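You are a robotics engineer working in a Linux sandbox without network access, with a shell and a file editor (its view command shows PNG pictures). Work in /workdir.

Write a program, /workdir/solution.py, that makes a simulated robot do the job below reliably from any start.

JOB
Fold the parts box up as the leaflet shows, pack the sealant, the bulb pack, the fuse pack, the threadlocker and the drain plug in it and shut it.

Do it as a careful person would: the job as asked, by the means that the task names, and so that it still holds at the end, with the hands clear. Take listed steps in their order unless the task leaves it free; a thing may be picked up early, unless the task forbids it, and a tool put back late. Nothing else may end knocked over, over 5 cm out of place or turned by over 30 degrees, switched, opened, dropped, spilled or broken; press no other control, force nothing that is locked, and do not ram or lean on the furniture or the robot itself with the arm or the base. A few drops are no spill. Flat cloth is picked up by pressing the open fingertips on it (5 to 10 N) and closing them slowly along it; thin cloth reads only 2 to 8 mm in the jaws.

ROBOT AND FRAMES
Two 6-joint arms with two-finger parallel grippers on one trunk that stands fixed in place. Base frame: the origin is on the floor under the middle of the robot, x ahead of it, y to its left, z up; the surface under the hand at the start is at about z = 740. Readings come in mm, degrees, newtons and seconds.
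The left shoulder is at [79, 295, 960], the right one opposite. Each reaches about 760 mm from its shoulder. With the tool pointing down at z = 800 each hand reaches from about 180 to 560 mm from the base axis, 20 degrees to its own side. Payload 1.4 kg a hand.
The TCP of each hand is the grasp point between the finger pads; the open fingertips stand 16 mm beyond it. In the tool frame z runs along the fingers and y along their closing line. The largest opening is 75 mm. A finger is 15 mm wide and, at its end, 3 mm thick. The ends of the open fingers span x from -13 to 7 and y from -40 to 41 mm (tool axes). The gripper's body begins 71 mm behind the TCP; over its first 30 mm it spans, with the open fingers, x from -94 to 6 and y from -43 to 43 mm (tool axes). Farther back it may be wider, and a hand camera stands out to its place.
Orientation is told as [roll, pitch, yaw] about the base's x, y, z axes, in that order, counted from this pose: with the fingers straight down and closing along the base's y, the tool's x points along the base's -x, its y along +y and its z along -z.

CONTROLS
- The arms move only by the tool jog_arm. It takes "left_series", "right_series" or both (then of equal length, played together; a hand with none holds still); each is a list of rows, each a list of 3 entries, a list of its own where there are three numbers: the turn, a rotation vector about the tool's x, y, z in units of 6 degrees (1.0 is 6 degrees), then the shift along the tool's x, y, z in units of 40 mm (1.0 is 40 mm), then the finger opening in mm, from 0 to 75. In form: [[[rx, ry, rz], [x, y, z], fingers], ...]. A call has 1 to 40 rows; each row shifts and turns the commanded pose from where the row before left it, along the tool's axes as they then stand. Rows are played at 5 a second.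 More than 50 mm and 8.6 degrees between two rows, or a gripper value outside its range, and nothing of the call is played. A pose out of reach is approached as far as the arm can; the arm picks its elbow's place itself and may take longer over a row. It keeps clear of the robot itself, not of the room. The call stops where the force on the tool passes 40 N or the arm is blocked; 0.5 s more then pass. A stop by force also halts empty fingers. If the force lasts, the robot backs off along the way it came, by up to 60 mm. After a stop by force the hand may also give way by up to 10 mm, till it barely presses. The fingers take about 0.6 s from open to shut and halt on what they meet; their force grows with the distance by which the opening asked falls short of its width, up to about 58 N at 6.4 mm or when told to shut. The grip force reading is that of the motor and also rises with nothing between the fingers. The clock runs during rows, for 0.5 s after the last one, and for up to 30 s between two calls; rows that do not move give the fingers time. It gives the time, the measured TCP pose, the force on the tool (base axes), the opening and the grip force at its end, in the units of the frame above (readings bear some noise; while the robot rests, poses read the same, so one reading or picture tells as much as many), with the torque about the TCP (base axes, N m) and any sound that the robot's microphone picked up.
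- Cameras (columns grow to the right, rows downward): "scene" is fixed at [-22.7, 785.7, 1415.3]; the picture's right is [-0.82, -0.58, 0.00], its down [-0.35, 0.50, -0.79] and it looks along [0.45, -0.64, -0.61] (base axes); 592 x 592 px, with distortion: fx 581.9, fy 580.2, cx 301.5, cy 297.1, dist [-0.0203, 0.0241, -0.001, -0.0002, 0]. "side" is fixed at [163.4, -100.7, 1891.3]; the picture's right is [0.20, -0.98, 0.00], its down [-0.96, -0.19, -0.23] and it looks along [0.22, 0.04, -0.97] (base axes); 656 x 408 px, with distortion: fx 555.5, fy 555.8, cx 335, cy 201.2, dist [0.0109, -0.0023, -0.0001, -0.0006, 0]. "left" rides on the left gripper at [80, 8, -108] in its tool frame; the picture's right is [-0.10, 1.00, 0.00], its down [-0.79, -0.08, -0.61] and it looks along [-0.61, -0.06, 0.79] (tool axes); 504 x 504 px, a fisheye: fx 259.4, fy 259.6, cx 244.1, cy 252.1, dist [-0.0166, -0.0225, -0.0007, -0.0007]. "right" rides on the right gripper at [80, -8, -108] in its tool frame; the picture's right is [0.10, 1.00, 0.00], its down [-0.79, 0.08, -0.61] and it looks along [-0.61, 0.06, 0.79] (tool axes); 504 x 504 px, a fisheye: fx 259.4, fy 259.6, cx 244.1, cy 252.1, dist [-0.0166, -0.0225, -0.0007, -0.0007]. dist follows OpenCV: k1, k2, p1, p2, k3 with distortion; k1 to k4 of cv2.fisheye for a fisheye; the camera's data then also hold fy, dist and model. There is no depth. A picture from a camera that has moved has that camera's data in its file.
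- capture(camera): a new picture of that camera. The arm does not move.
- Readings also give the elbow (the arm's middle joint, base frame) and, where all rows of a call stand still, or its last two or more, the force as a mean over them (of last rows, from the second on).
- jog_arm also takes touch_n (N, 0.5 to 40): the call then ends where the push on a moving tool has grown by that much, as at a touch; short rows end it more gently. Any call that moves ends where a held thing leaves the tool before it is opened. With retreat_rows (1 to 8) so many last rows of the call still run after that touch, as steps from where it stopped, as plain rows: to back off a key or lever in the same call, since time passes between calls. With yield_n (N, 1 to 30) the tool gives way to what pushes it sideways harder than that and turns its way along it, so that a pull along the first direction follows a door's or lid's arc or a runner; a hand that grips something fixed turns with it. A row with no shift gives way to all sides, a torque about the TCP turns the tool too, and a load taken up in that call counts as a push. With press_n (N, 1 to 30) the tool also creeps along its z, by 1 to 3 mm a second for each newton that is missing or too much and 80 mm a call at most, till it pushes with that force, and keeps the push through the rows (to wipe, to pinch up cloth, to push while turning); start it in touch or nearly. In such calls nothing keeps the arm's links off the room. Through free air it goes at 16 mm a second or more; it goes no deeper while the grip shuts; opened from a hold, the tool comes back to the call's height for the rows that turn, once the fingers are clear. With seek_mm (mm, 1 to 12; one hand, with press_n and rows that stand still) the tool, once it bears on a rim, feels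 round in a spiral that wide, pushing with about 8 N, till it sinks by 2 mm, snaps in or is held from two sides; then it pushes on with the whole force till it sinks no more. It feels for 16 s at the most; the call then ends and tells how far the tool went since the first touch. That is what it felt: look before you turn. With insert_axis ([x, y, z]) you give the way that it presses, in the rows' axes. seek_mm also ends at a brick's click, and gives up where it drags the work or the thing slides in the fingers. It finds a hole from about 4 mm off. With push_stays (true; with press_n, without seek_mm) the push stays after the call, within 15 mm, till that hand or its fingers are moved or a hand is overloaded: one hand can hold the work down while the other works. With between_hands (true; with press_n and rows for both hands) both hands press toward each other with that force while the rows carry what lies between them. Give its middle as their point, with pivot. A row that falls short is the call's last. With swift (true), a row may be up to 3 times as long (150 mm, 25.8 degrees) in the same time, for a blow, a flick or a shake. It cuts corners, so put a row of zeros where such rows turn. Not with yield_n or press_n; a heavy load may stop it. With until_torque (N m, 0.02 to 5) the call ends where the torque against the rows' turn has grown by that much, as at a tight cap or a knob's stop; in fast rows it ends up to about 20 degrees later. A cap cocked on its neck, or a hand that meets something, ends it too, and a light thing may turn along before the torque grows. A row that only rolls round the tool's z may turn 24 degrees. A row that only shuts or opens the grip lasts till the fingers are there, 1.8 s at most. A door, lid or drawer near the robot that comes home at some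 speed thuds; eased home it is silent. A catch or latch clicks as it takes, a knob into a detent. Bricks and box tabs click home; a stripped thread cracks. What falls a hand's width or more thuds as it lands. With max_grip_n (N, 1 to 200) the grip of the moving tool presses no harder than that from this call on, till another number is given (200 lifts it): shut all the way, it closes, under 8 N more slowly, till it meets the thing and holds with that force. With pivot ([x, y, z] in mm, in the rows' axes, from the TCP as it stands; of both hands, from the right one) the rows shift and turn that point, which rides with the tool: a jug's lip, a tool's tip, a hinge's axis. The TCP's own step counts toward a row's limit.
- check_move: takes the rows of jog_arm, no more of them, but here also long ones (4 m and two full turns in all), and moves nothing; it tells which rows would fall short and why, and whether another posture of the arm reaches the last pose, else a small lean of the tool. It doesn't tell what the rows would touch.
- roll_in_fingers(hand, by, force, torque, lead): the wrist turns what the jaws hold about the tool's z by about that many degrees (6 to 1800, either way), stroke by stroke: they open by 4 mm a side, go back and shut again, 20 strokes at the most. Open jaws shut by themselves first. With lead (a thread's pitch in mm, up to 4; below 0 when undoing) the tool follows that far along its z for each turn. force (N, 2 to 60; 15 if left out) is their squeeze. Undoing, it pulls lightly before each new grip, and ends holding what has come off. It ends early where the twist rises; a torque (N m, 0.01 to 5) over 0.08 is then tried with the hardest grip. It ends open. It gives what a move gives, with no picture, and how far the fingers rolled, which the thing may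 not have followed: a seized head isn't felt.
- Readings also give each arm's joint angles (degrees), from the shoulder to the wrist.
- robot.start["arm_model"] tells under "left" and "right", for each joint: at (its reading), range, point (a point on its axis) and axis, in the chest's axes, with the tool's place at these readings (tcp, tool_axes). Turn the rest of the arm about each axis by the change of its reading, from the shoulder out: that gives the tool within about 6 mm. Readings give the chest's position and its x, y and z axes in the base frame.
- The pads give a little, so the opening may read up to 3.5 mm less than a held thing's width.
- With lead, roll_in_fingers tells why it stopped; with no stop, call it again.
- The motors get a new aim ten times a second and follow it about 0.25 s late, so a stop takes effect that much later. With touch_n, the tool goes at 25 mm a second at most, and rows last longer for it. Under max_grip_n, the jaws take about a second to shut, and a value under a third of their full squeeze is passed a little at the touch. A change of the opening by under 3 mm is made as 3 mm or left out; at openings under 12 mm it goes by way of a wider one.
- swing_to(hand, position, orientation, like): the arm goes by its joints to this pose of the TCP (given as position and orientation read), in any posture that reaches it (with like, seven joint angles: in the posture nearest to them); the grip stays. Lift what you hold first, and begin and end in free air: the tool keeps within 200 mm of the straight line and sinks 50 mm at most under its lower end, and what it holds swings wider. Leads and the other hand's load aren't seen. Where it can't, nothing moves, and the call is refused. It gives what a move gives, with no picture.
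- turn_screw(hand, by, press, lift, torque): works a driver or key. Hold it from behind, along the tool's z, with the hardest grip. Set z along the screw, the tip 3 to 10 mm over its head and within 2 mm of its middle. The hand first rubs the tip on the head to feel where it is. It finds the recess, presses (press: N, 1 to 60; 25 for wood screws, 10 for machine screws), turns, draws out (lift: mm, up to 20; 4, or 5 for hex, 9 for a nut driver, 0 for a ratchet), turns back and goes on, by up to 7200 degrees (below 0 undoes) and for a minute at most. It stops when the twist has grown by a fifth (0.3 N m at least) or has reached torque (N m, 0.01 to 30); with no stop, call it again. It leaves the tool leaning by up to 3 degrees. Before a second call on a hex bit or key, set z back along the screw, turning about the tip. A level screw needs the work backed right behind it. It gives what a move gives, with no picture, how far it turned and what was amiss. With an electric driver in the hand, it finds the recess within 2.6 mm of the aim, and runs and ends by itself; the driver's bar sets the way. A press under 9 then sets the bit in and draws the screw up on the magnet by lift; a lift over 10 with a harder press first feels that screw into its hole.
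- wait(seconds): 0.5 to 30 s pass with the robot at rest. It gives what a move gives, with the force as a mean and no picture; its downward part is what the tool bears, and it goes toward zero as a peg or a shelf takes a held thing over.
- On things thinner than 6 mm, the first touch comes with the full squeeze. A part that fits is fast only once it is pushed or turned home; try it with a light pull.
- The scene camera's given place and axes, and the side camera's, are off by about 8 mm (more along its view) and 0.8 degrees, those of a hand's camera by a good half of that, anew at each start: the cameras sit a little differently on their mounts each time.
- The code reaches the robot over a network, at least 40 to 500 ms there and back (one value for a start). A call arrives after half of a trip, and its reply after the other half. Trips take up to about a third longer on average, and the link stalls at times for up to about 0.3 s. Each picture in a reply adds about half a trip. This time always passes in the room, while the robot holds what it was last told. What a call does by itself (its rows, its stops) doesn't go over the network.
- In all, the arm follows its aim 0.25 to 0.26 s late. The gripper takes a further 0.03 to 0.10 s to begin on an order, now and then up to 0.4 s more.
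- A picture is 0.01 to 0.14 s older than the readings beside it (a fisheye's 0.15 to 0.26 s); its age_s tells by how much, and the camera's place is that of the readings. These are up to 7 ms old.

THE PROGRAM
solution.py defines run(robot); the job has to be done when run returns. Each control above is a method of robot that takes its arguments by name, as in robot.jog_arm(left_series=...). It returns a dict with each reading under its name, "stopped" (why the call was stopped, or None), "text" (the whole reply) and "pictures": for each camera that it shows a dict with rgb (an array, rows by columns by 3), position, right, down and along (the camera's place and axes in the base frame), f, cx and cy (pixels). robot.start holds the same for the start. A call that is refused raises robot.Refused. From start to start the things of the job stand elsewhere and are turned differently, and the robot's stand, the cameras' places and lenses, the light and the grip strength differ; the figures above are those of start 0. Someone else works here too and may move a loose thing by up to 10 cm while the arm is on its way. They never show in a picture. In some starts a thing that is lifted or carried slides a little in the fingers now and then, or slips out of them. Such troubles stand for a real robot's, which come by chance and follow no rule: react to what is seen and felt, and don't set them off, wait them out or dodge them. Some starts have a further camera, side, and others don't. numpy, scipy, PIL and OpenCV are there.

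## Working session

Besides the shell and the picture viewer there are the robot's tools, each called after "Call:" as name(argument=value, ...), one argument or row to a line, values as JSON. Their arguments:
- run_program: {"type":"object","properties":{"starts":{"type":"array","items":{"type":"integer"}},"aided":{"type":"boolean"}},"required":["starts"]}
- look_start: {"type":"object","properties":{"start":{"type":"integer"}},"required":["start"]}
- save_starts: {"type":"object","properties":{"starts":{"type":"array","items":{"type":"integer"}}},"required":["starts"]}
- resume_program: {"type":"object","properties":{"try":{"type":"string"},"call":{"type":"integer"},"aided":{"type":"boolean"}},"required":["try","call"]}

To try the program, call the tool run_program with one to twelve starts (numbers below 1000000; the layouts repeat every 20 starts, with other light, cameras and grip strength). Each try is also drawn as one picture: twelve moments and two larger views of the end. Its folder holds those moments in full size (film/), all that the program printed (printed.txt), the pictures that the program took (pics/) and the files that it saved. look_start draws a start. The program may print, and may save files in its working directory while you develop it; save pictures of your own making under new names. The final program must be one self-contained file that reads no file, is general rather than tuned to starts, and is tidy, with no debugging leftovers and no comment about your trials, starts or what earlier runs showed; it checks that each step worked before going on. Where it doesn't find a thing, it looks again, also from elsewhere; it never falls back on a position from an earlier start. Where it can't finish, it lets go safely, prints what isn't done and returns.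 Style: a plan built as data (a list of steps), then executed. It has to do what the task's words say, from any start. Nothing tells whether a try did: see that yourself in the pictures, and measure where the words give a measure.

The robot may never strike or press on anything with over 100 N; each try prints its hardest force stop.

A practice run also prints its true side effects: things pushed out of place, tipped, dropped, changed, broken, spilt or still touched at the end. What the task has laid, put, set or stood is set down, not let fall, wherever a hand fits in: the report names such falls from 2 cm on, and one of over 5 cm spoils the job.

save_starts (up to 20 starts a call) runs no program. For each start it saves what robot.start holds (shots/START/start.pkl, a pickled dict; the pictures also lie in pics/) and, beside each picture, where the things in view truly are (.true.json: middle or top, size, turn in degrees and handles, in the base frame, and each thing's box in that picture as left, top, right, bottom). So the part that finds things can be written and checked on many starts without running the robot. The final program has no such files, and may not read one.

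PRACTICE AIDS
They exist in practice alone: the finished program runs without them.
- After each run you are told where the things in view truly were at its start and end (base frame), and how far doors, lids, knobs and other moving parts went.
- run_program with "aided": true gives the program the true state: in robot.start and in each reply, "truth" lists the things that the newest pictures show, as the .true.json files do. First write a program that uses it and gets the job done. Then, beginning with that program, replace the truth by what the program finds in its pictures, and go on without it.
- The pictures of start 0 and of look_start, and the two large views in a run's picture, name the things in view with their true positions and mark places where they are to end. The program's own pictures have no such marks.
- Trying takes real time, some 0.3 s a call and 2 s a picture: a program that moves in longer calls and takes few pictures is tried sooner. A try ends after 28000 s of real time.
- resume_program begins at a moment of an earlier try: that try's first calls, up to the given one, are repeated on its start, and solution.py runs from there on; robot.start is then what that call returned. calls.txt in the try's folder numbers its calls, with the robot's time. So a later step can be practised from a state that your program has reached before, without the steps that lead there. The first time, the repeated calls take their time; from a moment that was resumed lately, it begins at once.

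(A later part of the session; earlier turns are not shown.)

```bash
cd /workdir && sed -n '/^def high_views/,$p' src/p3_vision.py | head -5; grep -n "^def \|^class \|^# ---" src/p3_vision.py; sed -n '335,440p' src/p3_vision.py
```

```text
1:# ---------------------------------------------------------------- pictures
3:def camera_pose(picture):
8:def unit(vectors):
12:def small_move(values, centre=np.zeros(3)):
18:class View:
65:# ---------------------------------------------------------------- finding the box by its edges
73:def rim_pieces(length=9.0):
91:def placed(frames, panel, points, share=1.0):
96:def first_panel(frames, eye, points, skip=-1):
112:def visible_edges(frames, view):
139:def edge_strength(frames, view, edges, reach):
157:def edge_score(box, view, reach=2):
169:def fit_box(box, view, leeway, reaches=(14, 9, 6, 4, 3)):
212:def search_crease(box, view, name, low, high):
219:def fit_creases(box, view, state):
231:# ---------------------------------------------------------------- the table seen from above
236:class Grid:
281:def table_colour(view):
290:def matched(evidence, stamp):
294:def shadow_of(points, view):
300:def corners_of(low, high):
304:def search_box(box, views, yaws):
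318:def middle_of(grounds, layer):
324:def outlined(pose, near, far, half):
331:def find_stand(views):
346:def find_table_edge(views):
354:# ---------------------------------------------------------------- the things to pack
361:def slab(near, far, half, low, high):
365:def drum(radius, low, high):
369:def carton(length, width, height, hue, band):
390:def hue_share(kind, ground):
397:def fit_thing(kind, views, near, yaw=None):
423:def search_thing(kind, views, grid, taken=(), tries=5):

    def score_of(pose):
        shapes = [(outlined(pose, -12, 18, STAND_HALF + 25), -1), (outlined(pose, 1.5, 18, STAND_HALF), 1)]
        stamp = WHOLE_TABLE.stamp(shapes, 250)
        score = matched(pale, np.where(stamp > 0, 1 / (stamp > 0).sum(), stamp / (stamp < 0).sum()))
        return score * (WHOLE_TABLE.points[..., 0] > 400)

    score, pose = WHOLE_TABLE.best_match(np.eye(4), np.arange(-35, 36, 1.0), score_of)
    return pose if score > 0.09 else None


def find_table_edge(views):
    """The x of the table's near edge, where the warmer floor begins; 0 if it does not show."""
    grid = Grid((147, -500), (348, 500), 3.0)
    warm = middle_of([grid.ground(view) for view in views], lambda g: g.warm)
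    step = np.median(warm[:-2] - warm[2:], axis=1)
    return grid.points[step.argmax() + 1, 0, 0] if step.max() > 0.02 else 0.0


# ---------------------------------------------------------------- the things to pack

# `hue` is the main colour as (warm, green). Each shape has its corners and what it shows of that hue
# and of brightness, from -1 to 1. `grip` is where along its length the thing is taken.
Kind = namedtuple("Kind", "length width height hue shapes grip")


def slab(near, far, half, low, high):
    return corners_of((near, -half, low), (far, half, high))


def drum(radius, low, high):
    return np.array([[*(radius * vec(*cos_sin(angle))), z] for angle in range(0, 360, 30) for z in (low, high)])


def carton(length, width, height, hue, band):
    """A carton whose top has a band across one end and a bar code in a corner of the other."""
    x, y = length / 2, width / 2
    return Kind(length, width, height, hue, [
        (slab(-x - 7, x + 7, y + 7, 0, height), -1, 0), (slab(-x, x, y, 0, height), 0.4, 0),
        (slab(-x, -0.4 * x, y, height, height), -0.5, band), (slab(-0.4 * x, x, y, height, height), 1, 0),
        (corners_of((0.5 * x, -0.78 * y, height), (0.9 * x, -0.14 * y, height)), -2, 0)], 0)


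KINDS = {
    "sealant": carton(105, 30, 22, (0.95, 0.36), -0.6),
    "bulb pack": carton(70, 36, 23, (-0.94, -0.06), 1),
    "fuse pack": carton(60, 40, 18, (-0.19, 0.64), 1),
    "threadlocker": Kind(83, 32, 20, (0.94, -0.44), [
        (slab(-48, 16, 23, 2, 18), -1, 0), (slab(9, 38, 4.5, 8, 14), -0.5, 1.5), (slab(-41, 9, 15, 4, 17), 1, 0),
        (slab(-34, 0, 10, 20, 20), -0.3, 0.5)], -16),
    "drain plug": Kind(20, 20, 23, (0.4, -0.08), [
        (drum(17, 0, 20), -0.3, 0), (drum(10, 0, 9), 0, -0.5), (drum(10.5, 10.5, 11.5), 1.5, 0), (drum(6.5, 12, 23), -0.3, 0),
        (drum(6.5, 23, 23), -0.3, 0.7)], 0)}


def hue_share(kind, ground):
    """How much of the thing's own colour each point of the ground has, from 0 to 1."""
    warm, green = np.array(kind.hue) / norm(kind.hue) ** 2
    along, across = ground.warm * warm + ground.green * green, ground.warm * green - ground.green * warm
    return np.clip(1.8 * (along - 2.5 * abs(across)), 0, 1)


def fit_thing(kind, views, near, yaw=None):
    """How well the thing fits near that point (and heading, if one is given), from 0 to 1, and its pose there."""
    views = sorted((view for view in views if view.shows(near[None])[0]), key=lambda view: norm(view.eye - near))[:3]
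    if not views:
        return 0.0, None
    half = kind.length / 2 + 60
    grid = Grid(near[:2] - half - 25, near[:2] + half + 25, 1.0 if kind.length < 30 else 1.5)
    grounds = [grid.ground(view) for view in views]
    layers = [(g.shown * (2 * hue_share(kind, g) - 1), g.shown * np.clip(g.light / 0.3, -1, 1)) for g in grounds]
    close = np.linalg.norm(grid.points[..., :2] - near[:2], axis=2) < 14 + kind.length / 5 * (yaw is None)

    def score_of(pose):
        score, best, bare = 0, 0, 0
        for view, (hue, light) in zip(views, layers):
            cast = [(shadow_of(apply(pose, corners), view) - pose[:3, 3], *rest) for corners, *rest in kind.shapes]
            hues, lights = (grid.stamp([(shape[0], shape[k]) for shape in cast], half) for k in (1, 2))
            score += matched(hue, hues) + matched(light, lights)
            best, bare = best + abs(hues).sum() + abs(lights).sum(), bare - hues.sum()
        return (score - bare) / (best - bare) * close

    pose = frame(rz(yaw or 0), (*near[:2], TABLE))
    if kind.length > kind.width and yaw is None:
        pose = grid.best_match(pose, range(0, 360, 15), score_of)[1]
    return grid.best_match(pose, range(-10, 11, 2) if kind.length > kind.width else [0], score_of)


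def search_thing(kind, views, grid, taken=(), tries=5):
    """The best fit of a thing among the spots of the grid that have its colour and none of it round them."""
    share = middle_of([grid.ground(view, 0.55 * kind.height) for view in views], lambda g: hue_share(kind, g))
    outer = kind.length / 2 + 14
    stamp = grid.stamp([(drum(outer + 12, 0, 0), -1), (drum(outer, 0, 0), 0), (drum(0.6 * kind.width, 0, 0), 1)], outer + 15)
    score = matched(share, np.where(stamp > 0, 1 / (stamp > 0).sum(), 3 * stamp / (stamp < 0).sum()))
    for middle, radius in taken:
        score[np.linalg.norm(grid.points - middle, axis=2) < radius] = 0
    best = 0.0, None
    for _ in range(tries):
        if score.max() < 0.02 or best[0] > 0.55:
            break
        spot = grid.points[np.unravel_index(score.argmax(), score.shape)]
        score[np.linalg.norm(grid.points - spot, axis=2) < outer] = 0
        best = max(best, fit_thing(kind, views, spot + Z * kind.height / 2), key=lambda fit: fit[0])
    return best
```

```bash
cd /workdir && dev/use.sh final && python -m pyflakes solution.py 2>&1 | head; head -30 solution.py
```

```text
2142 solution.py
python3.13: No module named pyflakes
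import itertools
import math
import re
from collections import namedtuple
from contextlib import suppress

import cv2
import numpy as np
from scipy.optimize import least_squares
from scipy.spatial.transform import Rotation

# ---------------------------------------------------------------- geometry (mm, degrees, newtons)

X, Y, Z = np.eye(3)
MIRROR = np.diag([1.0, -1.0, 1.0, 1.0])
FINGERS_DOWN = np.diag([-1.0, 1.0, -1.0])
TABLE = 740.0


class Trouble(Exception):
    """A step could not be done as it was meant."""


def vec(*values):
    return np.array(values, float)


def norm(v):
    return float(np.linalg.norm(v))
```

Call:
run_program(
  starts=[20,21,26],
)

```text
start 20: the program ran to its end; ended at 1114 s after 523 calls; force stops 0; side effects: none; picture: runs/084_start20/film.png
truly, at the start (base frame, mm): parts box middle [379.0, 64.0, 741.0], turned 3.0 degrees; sealant middle [486.0, -310.0, 751.0], turned 105.0 degrees; parts box inside top [379.0, 66.0, 743.0], turned 3.0 degrees; bulb pack middle [421.0, -202.0, 751.0], turned 12.0 degrees; fuse pack middle [570.0, -216.0, 749.0], turned -45.0 degrees; threadlocker middle [594.0, 478.0, 750.0], turned -70.0 degrees; drain plug middle [497.0, 384.0, 751.0], turned 11.0 degrees; parts box wall top middle [387.0, -74.0, 741.0], turned to -0.0 degrees (shut 90.0, open 0.0); parts box inner wall middle [388.0, -103.0, 741.0], turned to -0.0 degrees (shut 90.0, open 0.0); parts box left front ear middle [257.0, -50.0, 741.0], turned to -0.0 degrees (shut 90.0, open 0.0); parts box front wall middle [385.0, -44.0, 741.0], turned to -0.0 degrees (shut 90.0, open 0.0); parts box left side middle [251.0, 57.0, 741.0], turned to 0.0 degrees (shut 90.0, open 0.0); parts box lid flap middle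 [362.0, 373.0, 741.0], turned to 0.0 degrees (shut 90.0, open 0.0); parts box right front ear middle [513.0, -36.0, 741.0], turned to -0.0 degrees (shut 90.0, open 0.0); parts box right side middle [507.0, 71.0, 741.0], turned to 0.0 degrees (shut 90.0, open 0.0); parts box left back ear middle [245.0, 164.0, 741.0], turned to 0.0 degrees (shut 90.0, open 0.0)
truly, at the end (base frame, mm): parts box middle [378.0, -20.0, 741.0], turned -1.0 degrees; sealant middle [365.0, 34.0, 754.0], turned 180.0 degrees; parts box inside top [378.0, -19.0, 743.0], turned -1.0 degrees; bulb pack middle [381.0, -41.0, 754.0], turned 89.0 degrees; fuse pack middle [328.0, -39.0, 752.0], turned -1.0 degrees; threadlocker middle [484.0, 396.0, 750.0], turned -55.0 degrees; drain plug middle [453.0, 393.0, 751.0], turned -10.0 degrees; parts box lid flap middle [382.0, 277.0, 761.0], turned to 64.1 degrees (shut 90.0, open 0.0); parts box left lid wing middle [287.0, 196.0, 762.0], turned to 97.0 degrees (shut 90.0, open 0.0); parts box lid middle [381.0, 191.0, 742.0], turned to -0.0 degrees (shut 90.0, open 0.0); parts box right lid wing middle [475.0, 193.0, 762.0], turned to 98.7 degrees (shut 90.0, open 0.0); parts box wall top middle [377.0, -99.0, 795.0], turned to 90.1 degrees (shut 90.0, open 0.0); parts box front wall middle [377.0, -102.0, 768.0], turned to 89.5 degrees (shut 90.0, open 0.0); parts box left front ear middle [305.0, -98.0, 768.0], turned to 89.6 degrees (shut 90.0, open 0.0); parts box inner wall middle [377.0, -95.0, 768.0], turned to 89.1 degrees (shut 90.0, open 0.0); parts box right front ear middle [449.0, -100.0, 768.0], turned to 89.6 degrees (shut 90.0, open 0.0)
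truly, parts that move: parts box wall top turns from 90 (shut) to 0 (open) degrees: -0 at the start, -0 to 97.8 on the way, 90.1 at the end; parts box inner wall turns from 90 (shut) to 0 (open) degrees: -0 at the start, -0 to 109.4 on the way, 89.1 at the end; parts box left front ear turns from 90 (shut) to 0 (open) degrees: -0 at the start, -68.7 to 151.4 on the way, 89.6 at the end; parts box front wall turns from 90 (shut) to 0 (open) degrees: -0 at the start, -0.1 to 90.5 on the way, 89.5 at the end; parts box left side turns from 90 (shut) to 0 (open) degrees: 0 at the start, 0 to 159.1 on the way, 90 at the end; parts box lid flap turns from 90 (shut) to 0 (open) degrees: 0 at the start, 0 to 117.4 on the way, 64.1 at the end; parts box right front ear turns from 90 (shut) to 0 (open) degrees: -0 at the start, -70.1 to 151.6 on the way, 89.6 at the end; parts box right side turns from 90 (shut) to 0 (open) degrees: 0 at the start, 0 to 159.5 on the way, 90.6 at the end
While trying to pack the threadlocker: the left arm does not reach [583. 502. 801.].
While trying to pack the threadlocker: the fingers do not get down beside the threadlocker.
While trying to pack the threadlocker: the fingers do not get down beside the threadlocker.
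While trying to pack the threadlocker: the fingers do not get down beside the threadlocker.
While trying to pack the threadlocker: the fingers do not get down beside the threadlocker.
Not done: pack the threadlocker; pack the drain plug; lift the lid; fold up the back wall; tuck the lid in; press the lid home

start 21: the program ran to its end; ended at 518 s after 228 calls; force stops 1, the hardest at 40 N; side effects: none; picture: runs/084_start21/film.png
truly, at the start (base frame, mm): parts box middle [320.0, -111.0, 741.0], turned 9.0 degrees; sealant middle [536.0, -402.0, 751.0], turned 80.0 degrees; parts box inside top [320.0, -110.0, 743.0], turned 9.0 degrees; bulb pack middle [217.0, -377.0, 751.0], turned 62.0 degrees; fuse pack middle [498.0, -258.0, 749.0], turned -137.0 degrees; threadlocker middle [394.0, 454.0, 750.0], turned 131.0 degrees; drain plug middle [405.0, 257.0, 751.0], turned -119.0 degrees; parts box wall top middle [342.0, -248.0, 741.0], turned to -0.0 degrees (shut 90.0, open 0.0); parts box front wall middle [337.0, -218.0, 741.0], turned to -0.0 degrees (shut 90.0, open 0.0); parts box inner wall middle [347.0, -277.0, 741.0], turned to -0.0 degrees (shut 90.0, open 0.0); parts box left front ear middle [211.0, -238.0, 741.0], turned to -0.0 degrees (shut 90.0, open 0.0); parts box back wall middle [302.0, -5.0, 741.0], turned to -0.0 degrees (shut 90.0, open 0.0); parts box lid middle [286.0, 97.0, 741.0], turned to 0.0 degrees (shut 90.0, open 0.0); parts box left lid wing middle [169.0, 81.0, 741.0], turned to 0.0 degrees (shut 90.0, open 0.0); parts box left back ear middle [176.0, -26.0, 741.0], turned to 0.0 degrees (shut 90.0, open 0.0); parts box left side middle [193.0, -132.0, 741.0], turned to 0.0 degrees (shut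 90.0, open 0.0)
truly, at the end (base frame, mm): parts box middle [352.0, -26.0, 742.0], turned -6.0 degrees; sealant middle [539.0, -403.0, 751.0], turned 78.0 degrees; parts box inside top [352.0, -25.0, 743.0], turned -6.0 degrees; bulb pack middle [323.0, -397.0, 751.0], turned -28.0 degrees; fuse pack middle [455.0, -382.0, 749.0], turned -180.0 degrees; threadlocker middle [430.0, 475.0, 750.0], turned 0.0 degrees; drain plug middle [357.0, 416.0, 751.0], turned -117.0 degrees; parts box lid flap middle [383.0, 282.0, 741.0], turned to -0.0 degrees (shut 90.0, open 0.0); parts box inner wall middle [335.0, -191.0, 752.0], turned to 20.7 degrees (shut 90.0, open 0.0); parts box wall top middle [338.0, -164.0, 742.0], turned to 2.4 degrees (shut 90.0, open 0.0); parts box left lid wing middle [256.0, 199.0, 742.0], turned to 0.0 degrees (shut 90.0, open 0.0); parts box lid middle [373.0, 184.0, 741.0], turned to 0.0 degrees (shut 90.0, open 0.0); parts box front wall middle [341.0, -134.0, 742.0], turned to 0.2 degrees (shut 90.0, open 0.0); parts box right front ear middle [468.0, -146.0, 745.0], turned to 1.2 degrees (shut 90.0, open 0.0); parts box right lid wing middle [490.0, 175.0, 742.0], turned to 0.7 degrees (shut 90.0, open 0.0); parts box left front ear middle [214.0, -121.0, 742.0], turned to 0.0 degrees (shut 90.0, open 0.0)
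truly, parts that move: parts box wall top turns from 90 (shut) to 0 (open) degrees: -0 at the start, -0 to 5.5 on the way, 2.4 at the end; parts box front wall turns from 90 (shut) to 0 (open) degrees: -0 at the start, -0.1 to 0.5 on the way, 0.2 at the end; parts box inner wall turns from 90 (shut) to 0 (open) degrees: -0 at the start, -0.1 to 49.5 on the way, 20.7 at the end; parts box left front ear turns from 90 (shut) to 0 (open) degrees: -0 at the start, -0 to -0 on the way, 0 at the end; parts box back wall turns from 90 (shut) to 0 (open) degrees: -0 at the start, -0 to 0.5 on the way, -0 at the end; parts box lid turns from 90 (shut) to 0 (open) degrees: 0 at the start, -0.1 to 0 on the way, 0 at the end; parts box left lid wing turns from 90 (shut) to 0 (open) degrees: 0 at the start, 0 to 0 on the way, 0 at the end; parts box left back ear turns from 90 (shut) to 0 (open) degrees: 0 at the start, 0 to 0 on the way, 0 at the end
While trying to make room and bring the blank near: the fingers do not get down beside the fuse pack.
While trying to lift the far side: a move was cut short: stopped in row 3 (right hand): the force on the tool passed its limit at 40 N (the readings are from after the stop); the commanded pose is now the measured one.
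Not done: lift the far side; lift the far wing; lift the flap; fold up the far side; lift the near wing; lift the near side; fold up the near side; turn in the far back ear; turn in the near back ear; turn in the far front ear; turn in the near front ear; raise the front wall; break the crease of the wall top; roll the inner wall in; press the tabs home; fold up the near wing; fold up the far wing; fold up the flap; pack the sealant; pack the bulb pack; pack the fuse pack; pack the threadlocker; pack the drain plug; lift the lid; fold up the back wall; tuck the lid in; press the lid home

start 26: the program ran to its end; ended at 1217 s after 548 calls; force stops 0; side effects: none; picture: runs/084_start26/film.png
truly, at the start (base frame, mm): parts box middle [413.0, 35.0, 741.0], turned 34.0 degrees; sealant middle [361.0, -272.0, 751.0], turned -147.0 degrees; parts box inside top [412.0, 36.0, 743.0], turned 34.0 degrees; bulb pack middle [533.0, -184.0, 751.0], turned 60.0 degrees; fuse pack middle [615.0, -315.0, 749.0], turned -44.0 degrees; threadlocker middle [375.0, 461.0, 750.0], turned -85.0 degrees; drain plug middle [454.0, 446.0, 751.0], turned 142.0 degrees; parts box lid middle [293.0, 209.0, 741.0], turned to -0.0 degrees (shut 90.0, open 0.0); parts box back wall middle [351.0, 124.0, 741.0], turned to -0.0 degrees (shut 90.0, open 0.0); parts box left front ear middle [368.0, -126.0, 741.0], turned to -0.0 degrees (shut 90.0, open 0.0); parts box left lid wing middle [194.0, 146.0, 741.0], turned to 0.0 degrees (shut 90.0, open 0.0); parts box left side middle [307.0, -38.0, 741.0], turned to 0.0 degrees (shut 90.0, open 0.0); parts box left back ear middle [246.0, 51.0, 741.0], turned to 0.0 degrees (shut 90.0, open 0.0); parts box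 lid flap middle [237.0, 290.0, 741.0], turned to 0.0 degrees (shut 90.0, open 0.0); parts box right lid wing middle [388.0, 278.0, 741.0], turned to 0.0 degrees (shut 90.0, open 0.0); parts box right back ear middle [457.0, 196.0, 741.0], turned to 0.0 degrees (shut 90.0, open 0.0)
truly, at the end (base frame, mm): parts box middle [382.0, -32.0, 741.0], turned -1.0 degrees; sealant middle [370.0, 24.0, 754.0], turned 179.0 degrees; parts box inside top [382.0, -30.0, 743.0], turned -1.0 degrees; bulb pack middle [387.0, -51.0, 754.0], turned 89.0 degrees; fuse pack middle [332.0, -52.0, 752.0], turned -1.0 degrees; threadlocker middle [437.0, -10.0, 753.0], turned 89.0 degrees; drain plug middle [336.0, -14.0, 754.0], turned -40.0 degrees; parts box wall top middle [380.0, -110.0, 795.0], turned to 89.7 degrees (shut 90.0, open 0.0); parts box left front ear middle [308.0, -109.0, 768.0], turned to 89.6 degrees (shut 90.0, open 0.0); parts box front wall middle [380.0, -114.0, 768.0], turned to 89.5 degrees (shut 90.0, open 0.0); parts box inner wall middle [381.0, -107.0, 768.0], turned to 89.5 degrees (shut 90.0, open 0.0); parts box lid flap middle [381.0, -102.0, 772.0], turned to 87.4 degrees (shut 90.0, open 0.0); parts box right front ear middle [453.0, -112.0, 768.0], turned to 89.6 degrees (shut 90.0, open 0.0); parts box left back ear middle [311.0, 48.0, 768.0], turned to 89.5 degrees (shut 90.0, open 0.0); parts box back wall middle [384.0, 51.0, 768.0], turned to 87.6 degrees (shut 90.0, open 0.0); parts box lid middle [382.0, -25.0, 795.0], turned to 92.3 degrees (shut 90.0, open 0.0)
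truly, parts that move: parts box lid turns from 90 (shut) to 0 (open) degrees: -0 at the start, -0.3 to 92.3 on the way, 92.3 at the end; parts box back wall turns from 90 (shut) to 0 (open) degrees: -0 at the start, -1 to 87.6 on the way, 87.6 at the end; parts box left front ear turns from 90 (shut) to 0 (open) degrees: -0 at the start, -69.6 to 151.7 on the way, 89.6 at the end; parts box left lid wing turns from 90 (shut) to 0 (open) degrees: 0 at the start, 0 to 172 on the way, 95.2 at the end; parts box left side turns from 90 (shut) to 0 (open) degrees: 0 at the start, 0 to 159.5 on the way, 90.1 at the end; parts box left back ear turns from 90 (shut) to 0 (open) degrees: 0 at the start, -73.9 to 155 on the way, 89.5 at the end; parts box lid flap turns from 90 (shut) to 0 (open) degrees: 0 at the start, 0 to 112.4 on the way, 87.4 at the end; parts box right lid wing turns from 90 (shut) to 0 (open) degrees: 0 at the start, 0 to 172 on the way, 97.3 at the end
While trying to pack the threadlocker: a move was cut short: stopped in row 4 (left hand): the held thing left the tool; the commanded pose is now the measured one.
The box is folded, packed and shut.
```

View /workdir/runs/084_start21/film.png

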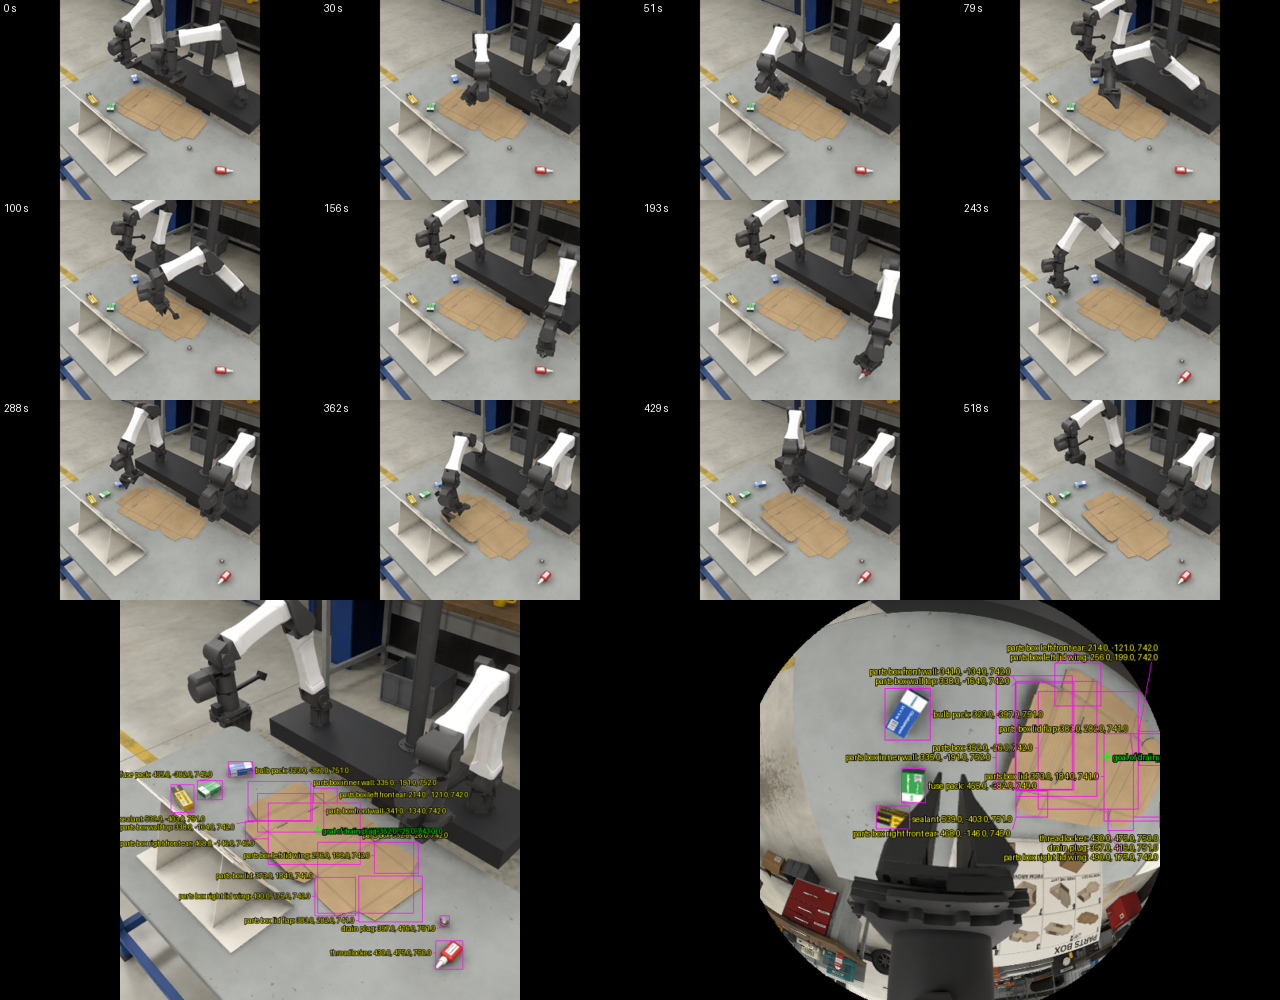

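```bash
cd /workdir && dev/use.sh dev && ls runs/084_start21 runs/084_start21/pics | head -12; tail -c 1500 runs/084_start21/calls.txt
```

```text
3 solution.py
runs/084_start21:
calls.txt
film
film.png
pics
printed.txt
solution.py

runs/084_start21/pics:
000_left.json
000_left.png
000_right.json
154 346.5 s jog_arm
155 347.9 s jog_arm
156 349.2 s jog_arm
157 350.5 s jog_arm
158 352.4 s jog_arm
159 358.3 s jog_arm
160 358.4 s capture
161 362.1 s jog_arm
162 362.2 s capture
163 363.5 s jog_arm
164 364.6 s jog_arm
165 366.7 s jog_arm
166 368.5 s jog_arm
167 372.3 s jog_arm
168 376.4 s jog_arm
169 376.5 s capture
170 381.6 s jog_arm
171 381.8 s capture
172 386.1 s jog_arm
173 392.0 s jog_arm
174 393.3 s jog_arm
175 394.8 s jog_arm
176 399.0 s jog_arm
177 400.7 s jog_arm
178 400.8 s capture
179 407.1 s jog_arm
180 410.3 s jog_arm
181 410.5 s capture
182 411.9 s jog_arm
183 414.0 s jog_arm
184 416.0 s jog_arm
185 419.7 s jog_arm
186 423.8 s jog_arm
187 424.0 s capture
188 428.8 s jog_arm
189 429.0 s capture
190 432.9 s jog_arm
191 438.7 s jog_arm
192 440.0 s jog_arm
193 441.5 s jog_arm
194 445.2 s jog_arm
195 446.9 s jog_arm
196 447.1 s capture
197 449.5 s jog_arm
198 450.5 s jog_arm
199 451.8 s jog_arm
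200 453.4 s jog_arm
201 456.7 s jog_arm
202 458.4 s jog_arm
203 458.6 s capture
204 464.8 s jog_arm
205 468.3 s jog_arm
206 468.4 s capture
207 469.7 s jog_arm
208 470.8 s jog_arm
209 472.9 s jog_arm
210 474.6 s jog_arm
211 478.4 s jog_arm
212 482.7 s jog_arm
213 482.8 s capture
214 487.6 s jog_arm
215 487.8 s capture
216 491.2 s jog_arm
217 491.4 s capture
218 492.8 s jog_arm
219 494.9 s jog_arm
220 497.8 s jog_arm
221 501.5 s jog_arm
222 505.6 s jog_arm
223 505.8 s capture
224 510.6 s jog_arm
225 510.8 s capture
226 512.7 s jog_arm
227 514.0 s jog_arm
228 518.0 s jog_arm
```

Call:
run_program(
  starts=[20,21],
  aided=true,
)

```text
start 20: the program ran to its end; ended at 1117 s after 534 calls; force stops 0; side effects: none; picture: runs/085_start20/film.png
truly, at the start (base frame, mm): parts box middle [379.0, 64.0, 741.0], turned 3.0 degrees; sealant middle [486.0, -310.0, 751.0], turned 105.0 degrees; parts box inside top [379.0, 66.0, 743.0], turned 3.0 degrees; bulb pack middle [421.0, -202.0, 751.0], turned 12.0 degrees; fuse pack middle [570.0, -216.0, 749.0], turned -45.0 degrees; threadlocker middle [594.0, 478.0, 750.0], turned -70.0 degrees; drain plug middle [497.0, 384.0, 751.0], turned 11.0 degrees; parts box wall top middle [387.0, -74.0, 741.0], turned to -0.0 degrees (shut 90.0, open 0.0); parts box inner wall middle [388.0, -103.0, 741.0], turned to -0.0 degrees (shut 90.0, open 0.0); parts box left front ear middle [257.0, -50.0, 741.0], turned to -0.0 degrees (shut 90.0, open 0.0); parts box front wall middle [385.0, -44.0, 741.0], turned to -0.0 degrees (shut 90.0, open 0.0); parts box left side middle [251.0, 57.0, 741.0], turned to 0.0 degrees (shut 90.0, open 0.0); parts box lid flap middle [362.0, 373.0, 741.0], turned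 to 0.0 degrees (shut 90.0, open 0.0); parts box right front ear middle [513.0, -36.0, 741.0], turned to -0.0 degrees (shut 90.0, open 0.0); parts box right side middle [507.0, 71.0, 741.0], turned to 0.0 degrees (shut 90.0, open 0.0); parts box left back ear middle [245.0, 164.0, 741.0], turned to 0.0 degrees (shut 90.0, open 0.0)
truly, at the end (base frame, mm): parts box middle [381.0, -18.0, 741.0], turned -1.0 degrees; sealant middle [368.0, 36.0, 754.0], turned -180.0 degrees; parts box inside top [381.0, -16.0, 743.0], turned -1.0 degrees; bulb pack middle [386.0, -37.0, 754.0], turned 90.0 degrees; fuse pack middle [330.0, -38.0, 752.0], turned 0.0 degrees; threadlocker middle [481.0, 397.0, 750.0], turned -58.0 degrees; drain plug middle [451.0, 395.0, 751.0], turned -13.0 degrees; parts box lid flap middle [384.0, 280.0, 761.0], turned to 62.8 degrees (shut 90.0, open 0.0); parts box left lid wing middle [289.0, 198.0, 762.0], turned to 97.0 degrees (shut 90.0, open 0.0); parts box lid middle [383.0, 194.0, 742.0], turned to -0.0 degrees (shut 90.0, open 0.0); parts box right lid wing middle [477.0, 196.0, 762.0], turned to 98.8 degrees (shut 90.0, open 0.0); parts box wall top middle [380.0, -96.0, 795.0], turned to 90.0 degrees (shut 90.0, open 0.0); parts box front wall middle [380.0, -99.0, 768.0], turned to 89.5 degrees (shut 90.0, open 0.0); parts box left front ear middle [308.0, -95.0, 768.0], turned to 89.6 degrees (shut 90.0, open 0.0); parts box inner wall middle [380.0, -92.0, 768.0], turned to 89.2 degrees (shut 90.0, open 0.0); parts box right front ear middle [452.0, -97.0, 768.0], turned to 89.6 degrees (shut 90.0, open 0.0)
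truly, parts that move: parts box wall top turns from 90 (shut) to 0 (open) degrees: -0 at the start, -0 to 97.4 on the way, 90 at the end; parts box inner wall turns from 90 (shut) to 0 (open) degrees: -0 at the start, -0 to 111.1 on the way, 89.2 at the end; parts box left front ear turns from 90 (shut) to 0 (open) degrees: -0 at the start, -68.4 to 151.3 on the way, 89.6 at the end; parts box front wall turns from 90 (shut) to 0 (open) degrees: -0 at the start, -0.1 to 90.5 on the way, 89.5 at the end; parts box left side turns from 90 (shut) to 0 (open) degrees: 0 at the start, 0 to 159.1 on the way, 90.1 at the end; parts box lid flap turns from 90 (shut) to 0 (open) degrees: 0 at the start, 0 to 115.2 on the way, 62.8 at the end; parts box right front ear turns from 90 (shut) to 0 (open) degrees: -0 at the start, -70.5 to 151.8 on the way, 89.6 at the end; parts box right side turns from 90 (shut) to 0 (open) degrees: 0 at the start, 0 to 159.6 on the way, 90.5 at the end
fails [24, 24, 24, 24, 24] left pack the threadlocker t 1117

start 21: the program ran to its end; ended at 1302 s after 592 calls; force stops 1, the hardest at 40 N; side effects: none; picture: runs/085_start21/film.png
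truly, at the start (base frame, mm): parts box middle [320.0, -111.0, 741.0], turned 9.0 degrees; sealant middle [536.0, -402.0, 751.0], turned 80.0 degrees; parts box inside top [320.0, -110.0, 743.0], turned 9.0 degrees; bulb pack middle [217.0, -377.0, 751.0], turned 62.0 degrees; fuse pack middle [498.0, -258.0, 749.0], turned -137.0 degrees; threadlocker middle [394.0, 454.0, 750.0], turned 131.0 degrees; drain plug middle [405.0, 257.0, 751.0], turned -119.0 degrees; parts box wall top middle [342.0, -248.0, 741.0], turned to -0.0 degrees (shut 90.0, open 0.0); parts box front wall middle [337.0, -218.0, 741.0], turned to -0.0 degrees (shut 90.0, open 0.0); parts box inner wall middle [347.0, -277.0, 741.0], turned to -0.0 degrees (shut 90.0, open 0.0); parts box left front ear middle [211.0, -238.0, 741.0], turned to -0.0 degrees (shut 90.0, open 0.0); parts box back wall middle [302.0, -5.0, 741.0], turned to -0.0 degrees (shut 90.0, open 0.0); parts box lid middle [286.0, 97.0, 741.0], turned to 0.0 degrees (shut 90.0, open 0.0); parts box left lid wing middle [169.0, 81.0, 741.0], turned to 0.0 degrees (shut 90.0, open 0.0); parts box left back ear middle [176.0, -26.0, 741.0], turned to 0.0 degrees (shut 90.0, open 0.0); parts box left side middle [193.0, -132.0, 741.0], turned to 0.0 degrees (shut 90.0, open 0.0)
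truly, at the end (base frame, mm): parts box middle [379.0, -41.0, 741.0], turned 0.0 degrees; parts box inside top [379.0, -39.0, 743.0], turned 0.0 degrees; bulb pack middle [383.0, -62.0, 754.0], turned 90.0 degrees; fuse pack middle [332.0, -59.0, 752.0], turned 179.0 degrees; threadlocker middle [432.0, -53.0, 753.0], turned -90.0 degrees; drain plug middle [332.0, -21.0, 754.0], turned 89.0 degrees; parts box wall top middle [379.0, -119.0, 795.0], turned to 87.4 degrees (shut 90.0, open 0.0); parts box left front ear middle [307.0, -119.0, 768.0], turned to 89.6 degrees (shut 90.0, open 0.0); parts box front wall middle [379.0, -123.0, 768.0], turned to 89.5 degrees (shut 90.0, open 0.0); parts box inner wall middle [379.0, -115.0, 769.0], turned to 91.8 degrees (shut 90.0, open 0.0); parts box lid flap middle [379.0, -111.0, 773.0], turned to 87.5 degrees (shut 90.0, open 0.0); parts box right front ear middle [451.0, -119.0, 768.0], turned to 89.6 degrees (shut 90.0, open 0.0); parts box lid middle [379.0, -34.0, 795.0], turned to 92.2 degrees (shut 90.0, open 0.0); parts box back wall middle [379.0, 42.0, 768.0], turned to 87.6 degrees (shut 90.0, open 0.0); parts box left lid wing middle [284.0, -37.0, 774.0], turned to 95.7 degrees (shut 90.0, open 0.0); parts box left back ear middle [307.0, 38.0, 768.0], turned to 89.5 degrees (shut 90.0, open 0.0)
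truly, parts that move: parts box wall top turns from 90 (shut) to 0 (open) degrees: -0 at the start, -0 to 97.8 on the way, 87.4 at the end; parts box front wall turns from 90 (shut) to 0 (open) degrees: -0 at the start, -0.1 to 90.5 on the way, 89.5 at the end; parts box inner wall turns from 90 (shut) to 0 (open) degrees: -0 at the start, -0.1 to 111.4 on the way, 91.8 at the end; parts box left front ear turns from 90 (shut) to 0 (open) degrees: -0 at the start, -70.2 to 151.1 on the way, 89.6 at the end; parts box back wall turns from 90 (shut) to 0 (open) degrees: -0 at the start, -1 to 87.6 on the way, 87.6 at the end; parts box lid turns from 90 (shut) to 0 (open) degrees: 0 at the start, -0.3 to 92.2 on the way, 92.2 at the end; parts box left lid wing turns from 90 (shut) to 0 (open) degrees: 0 at the start, 0 to 172 on the way, 95.7 at the end; parts box left back ear turns from 90 (shut) to 0 (open) degrees: 0 at the start, -70.9 to 155.8 on the way, 89.5 at the end
fails [3] left [] t 1302
```

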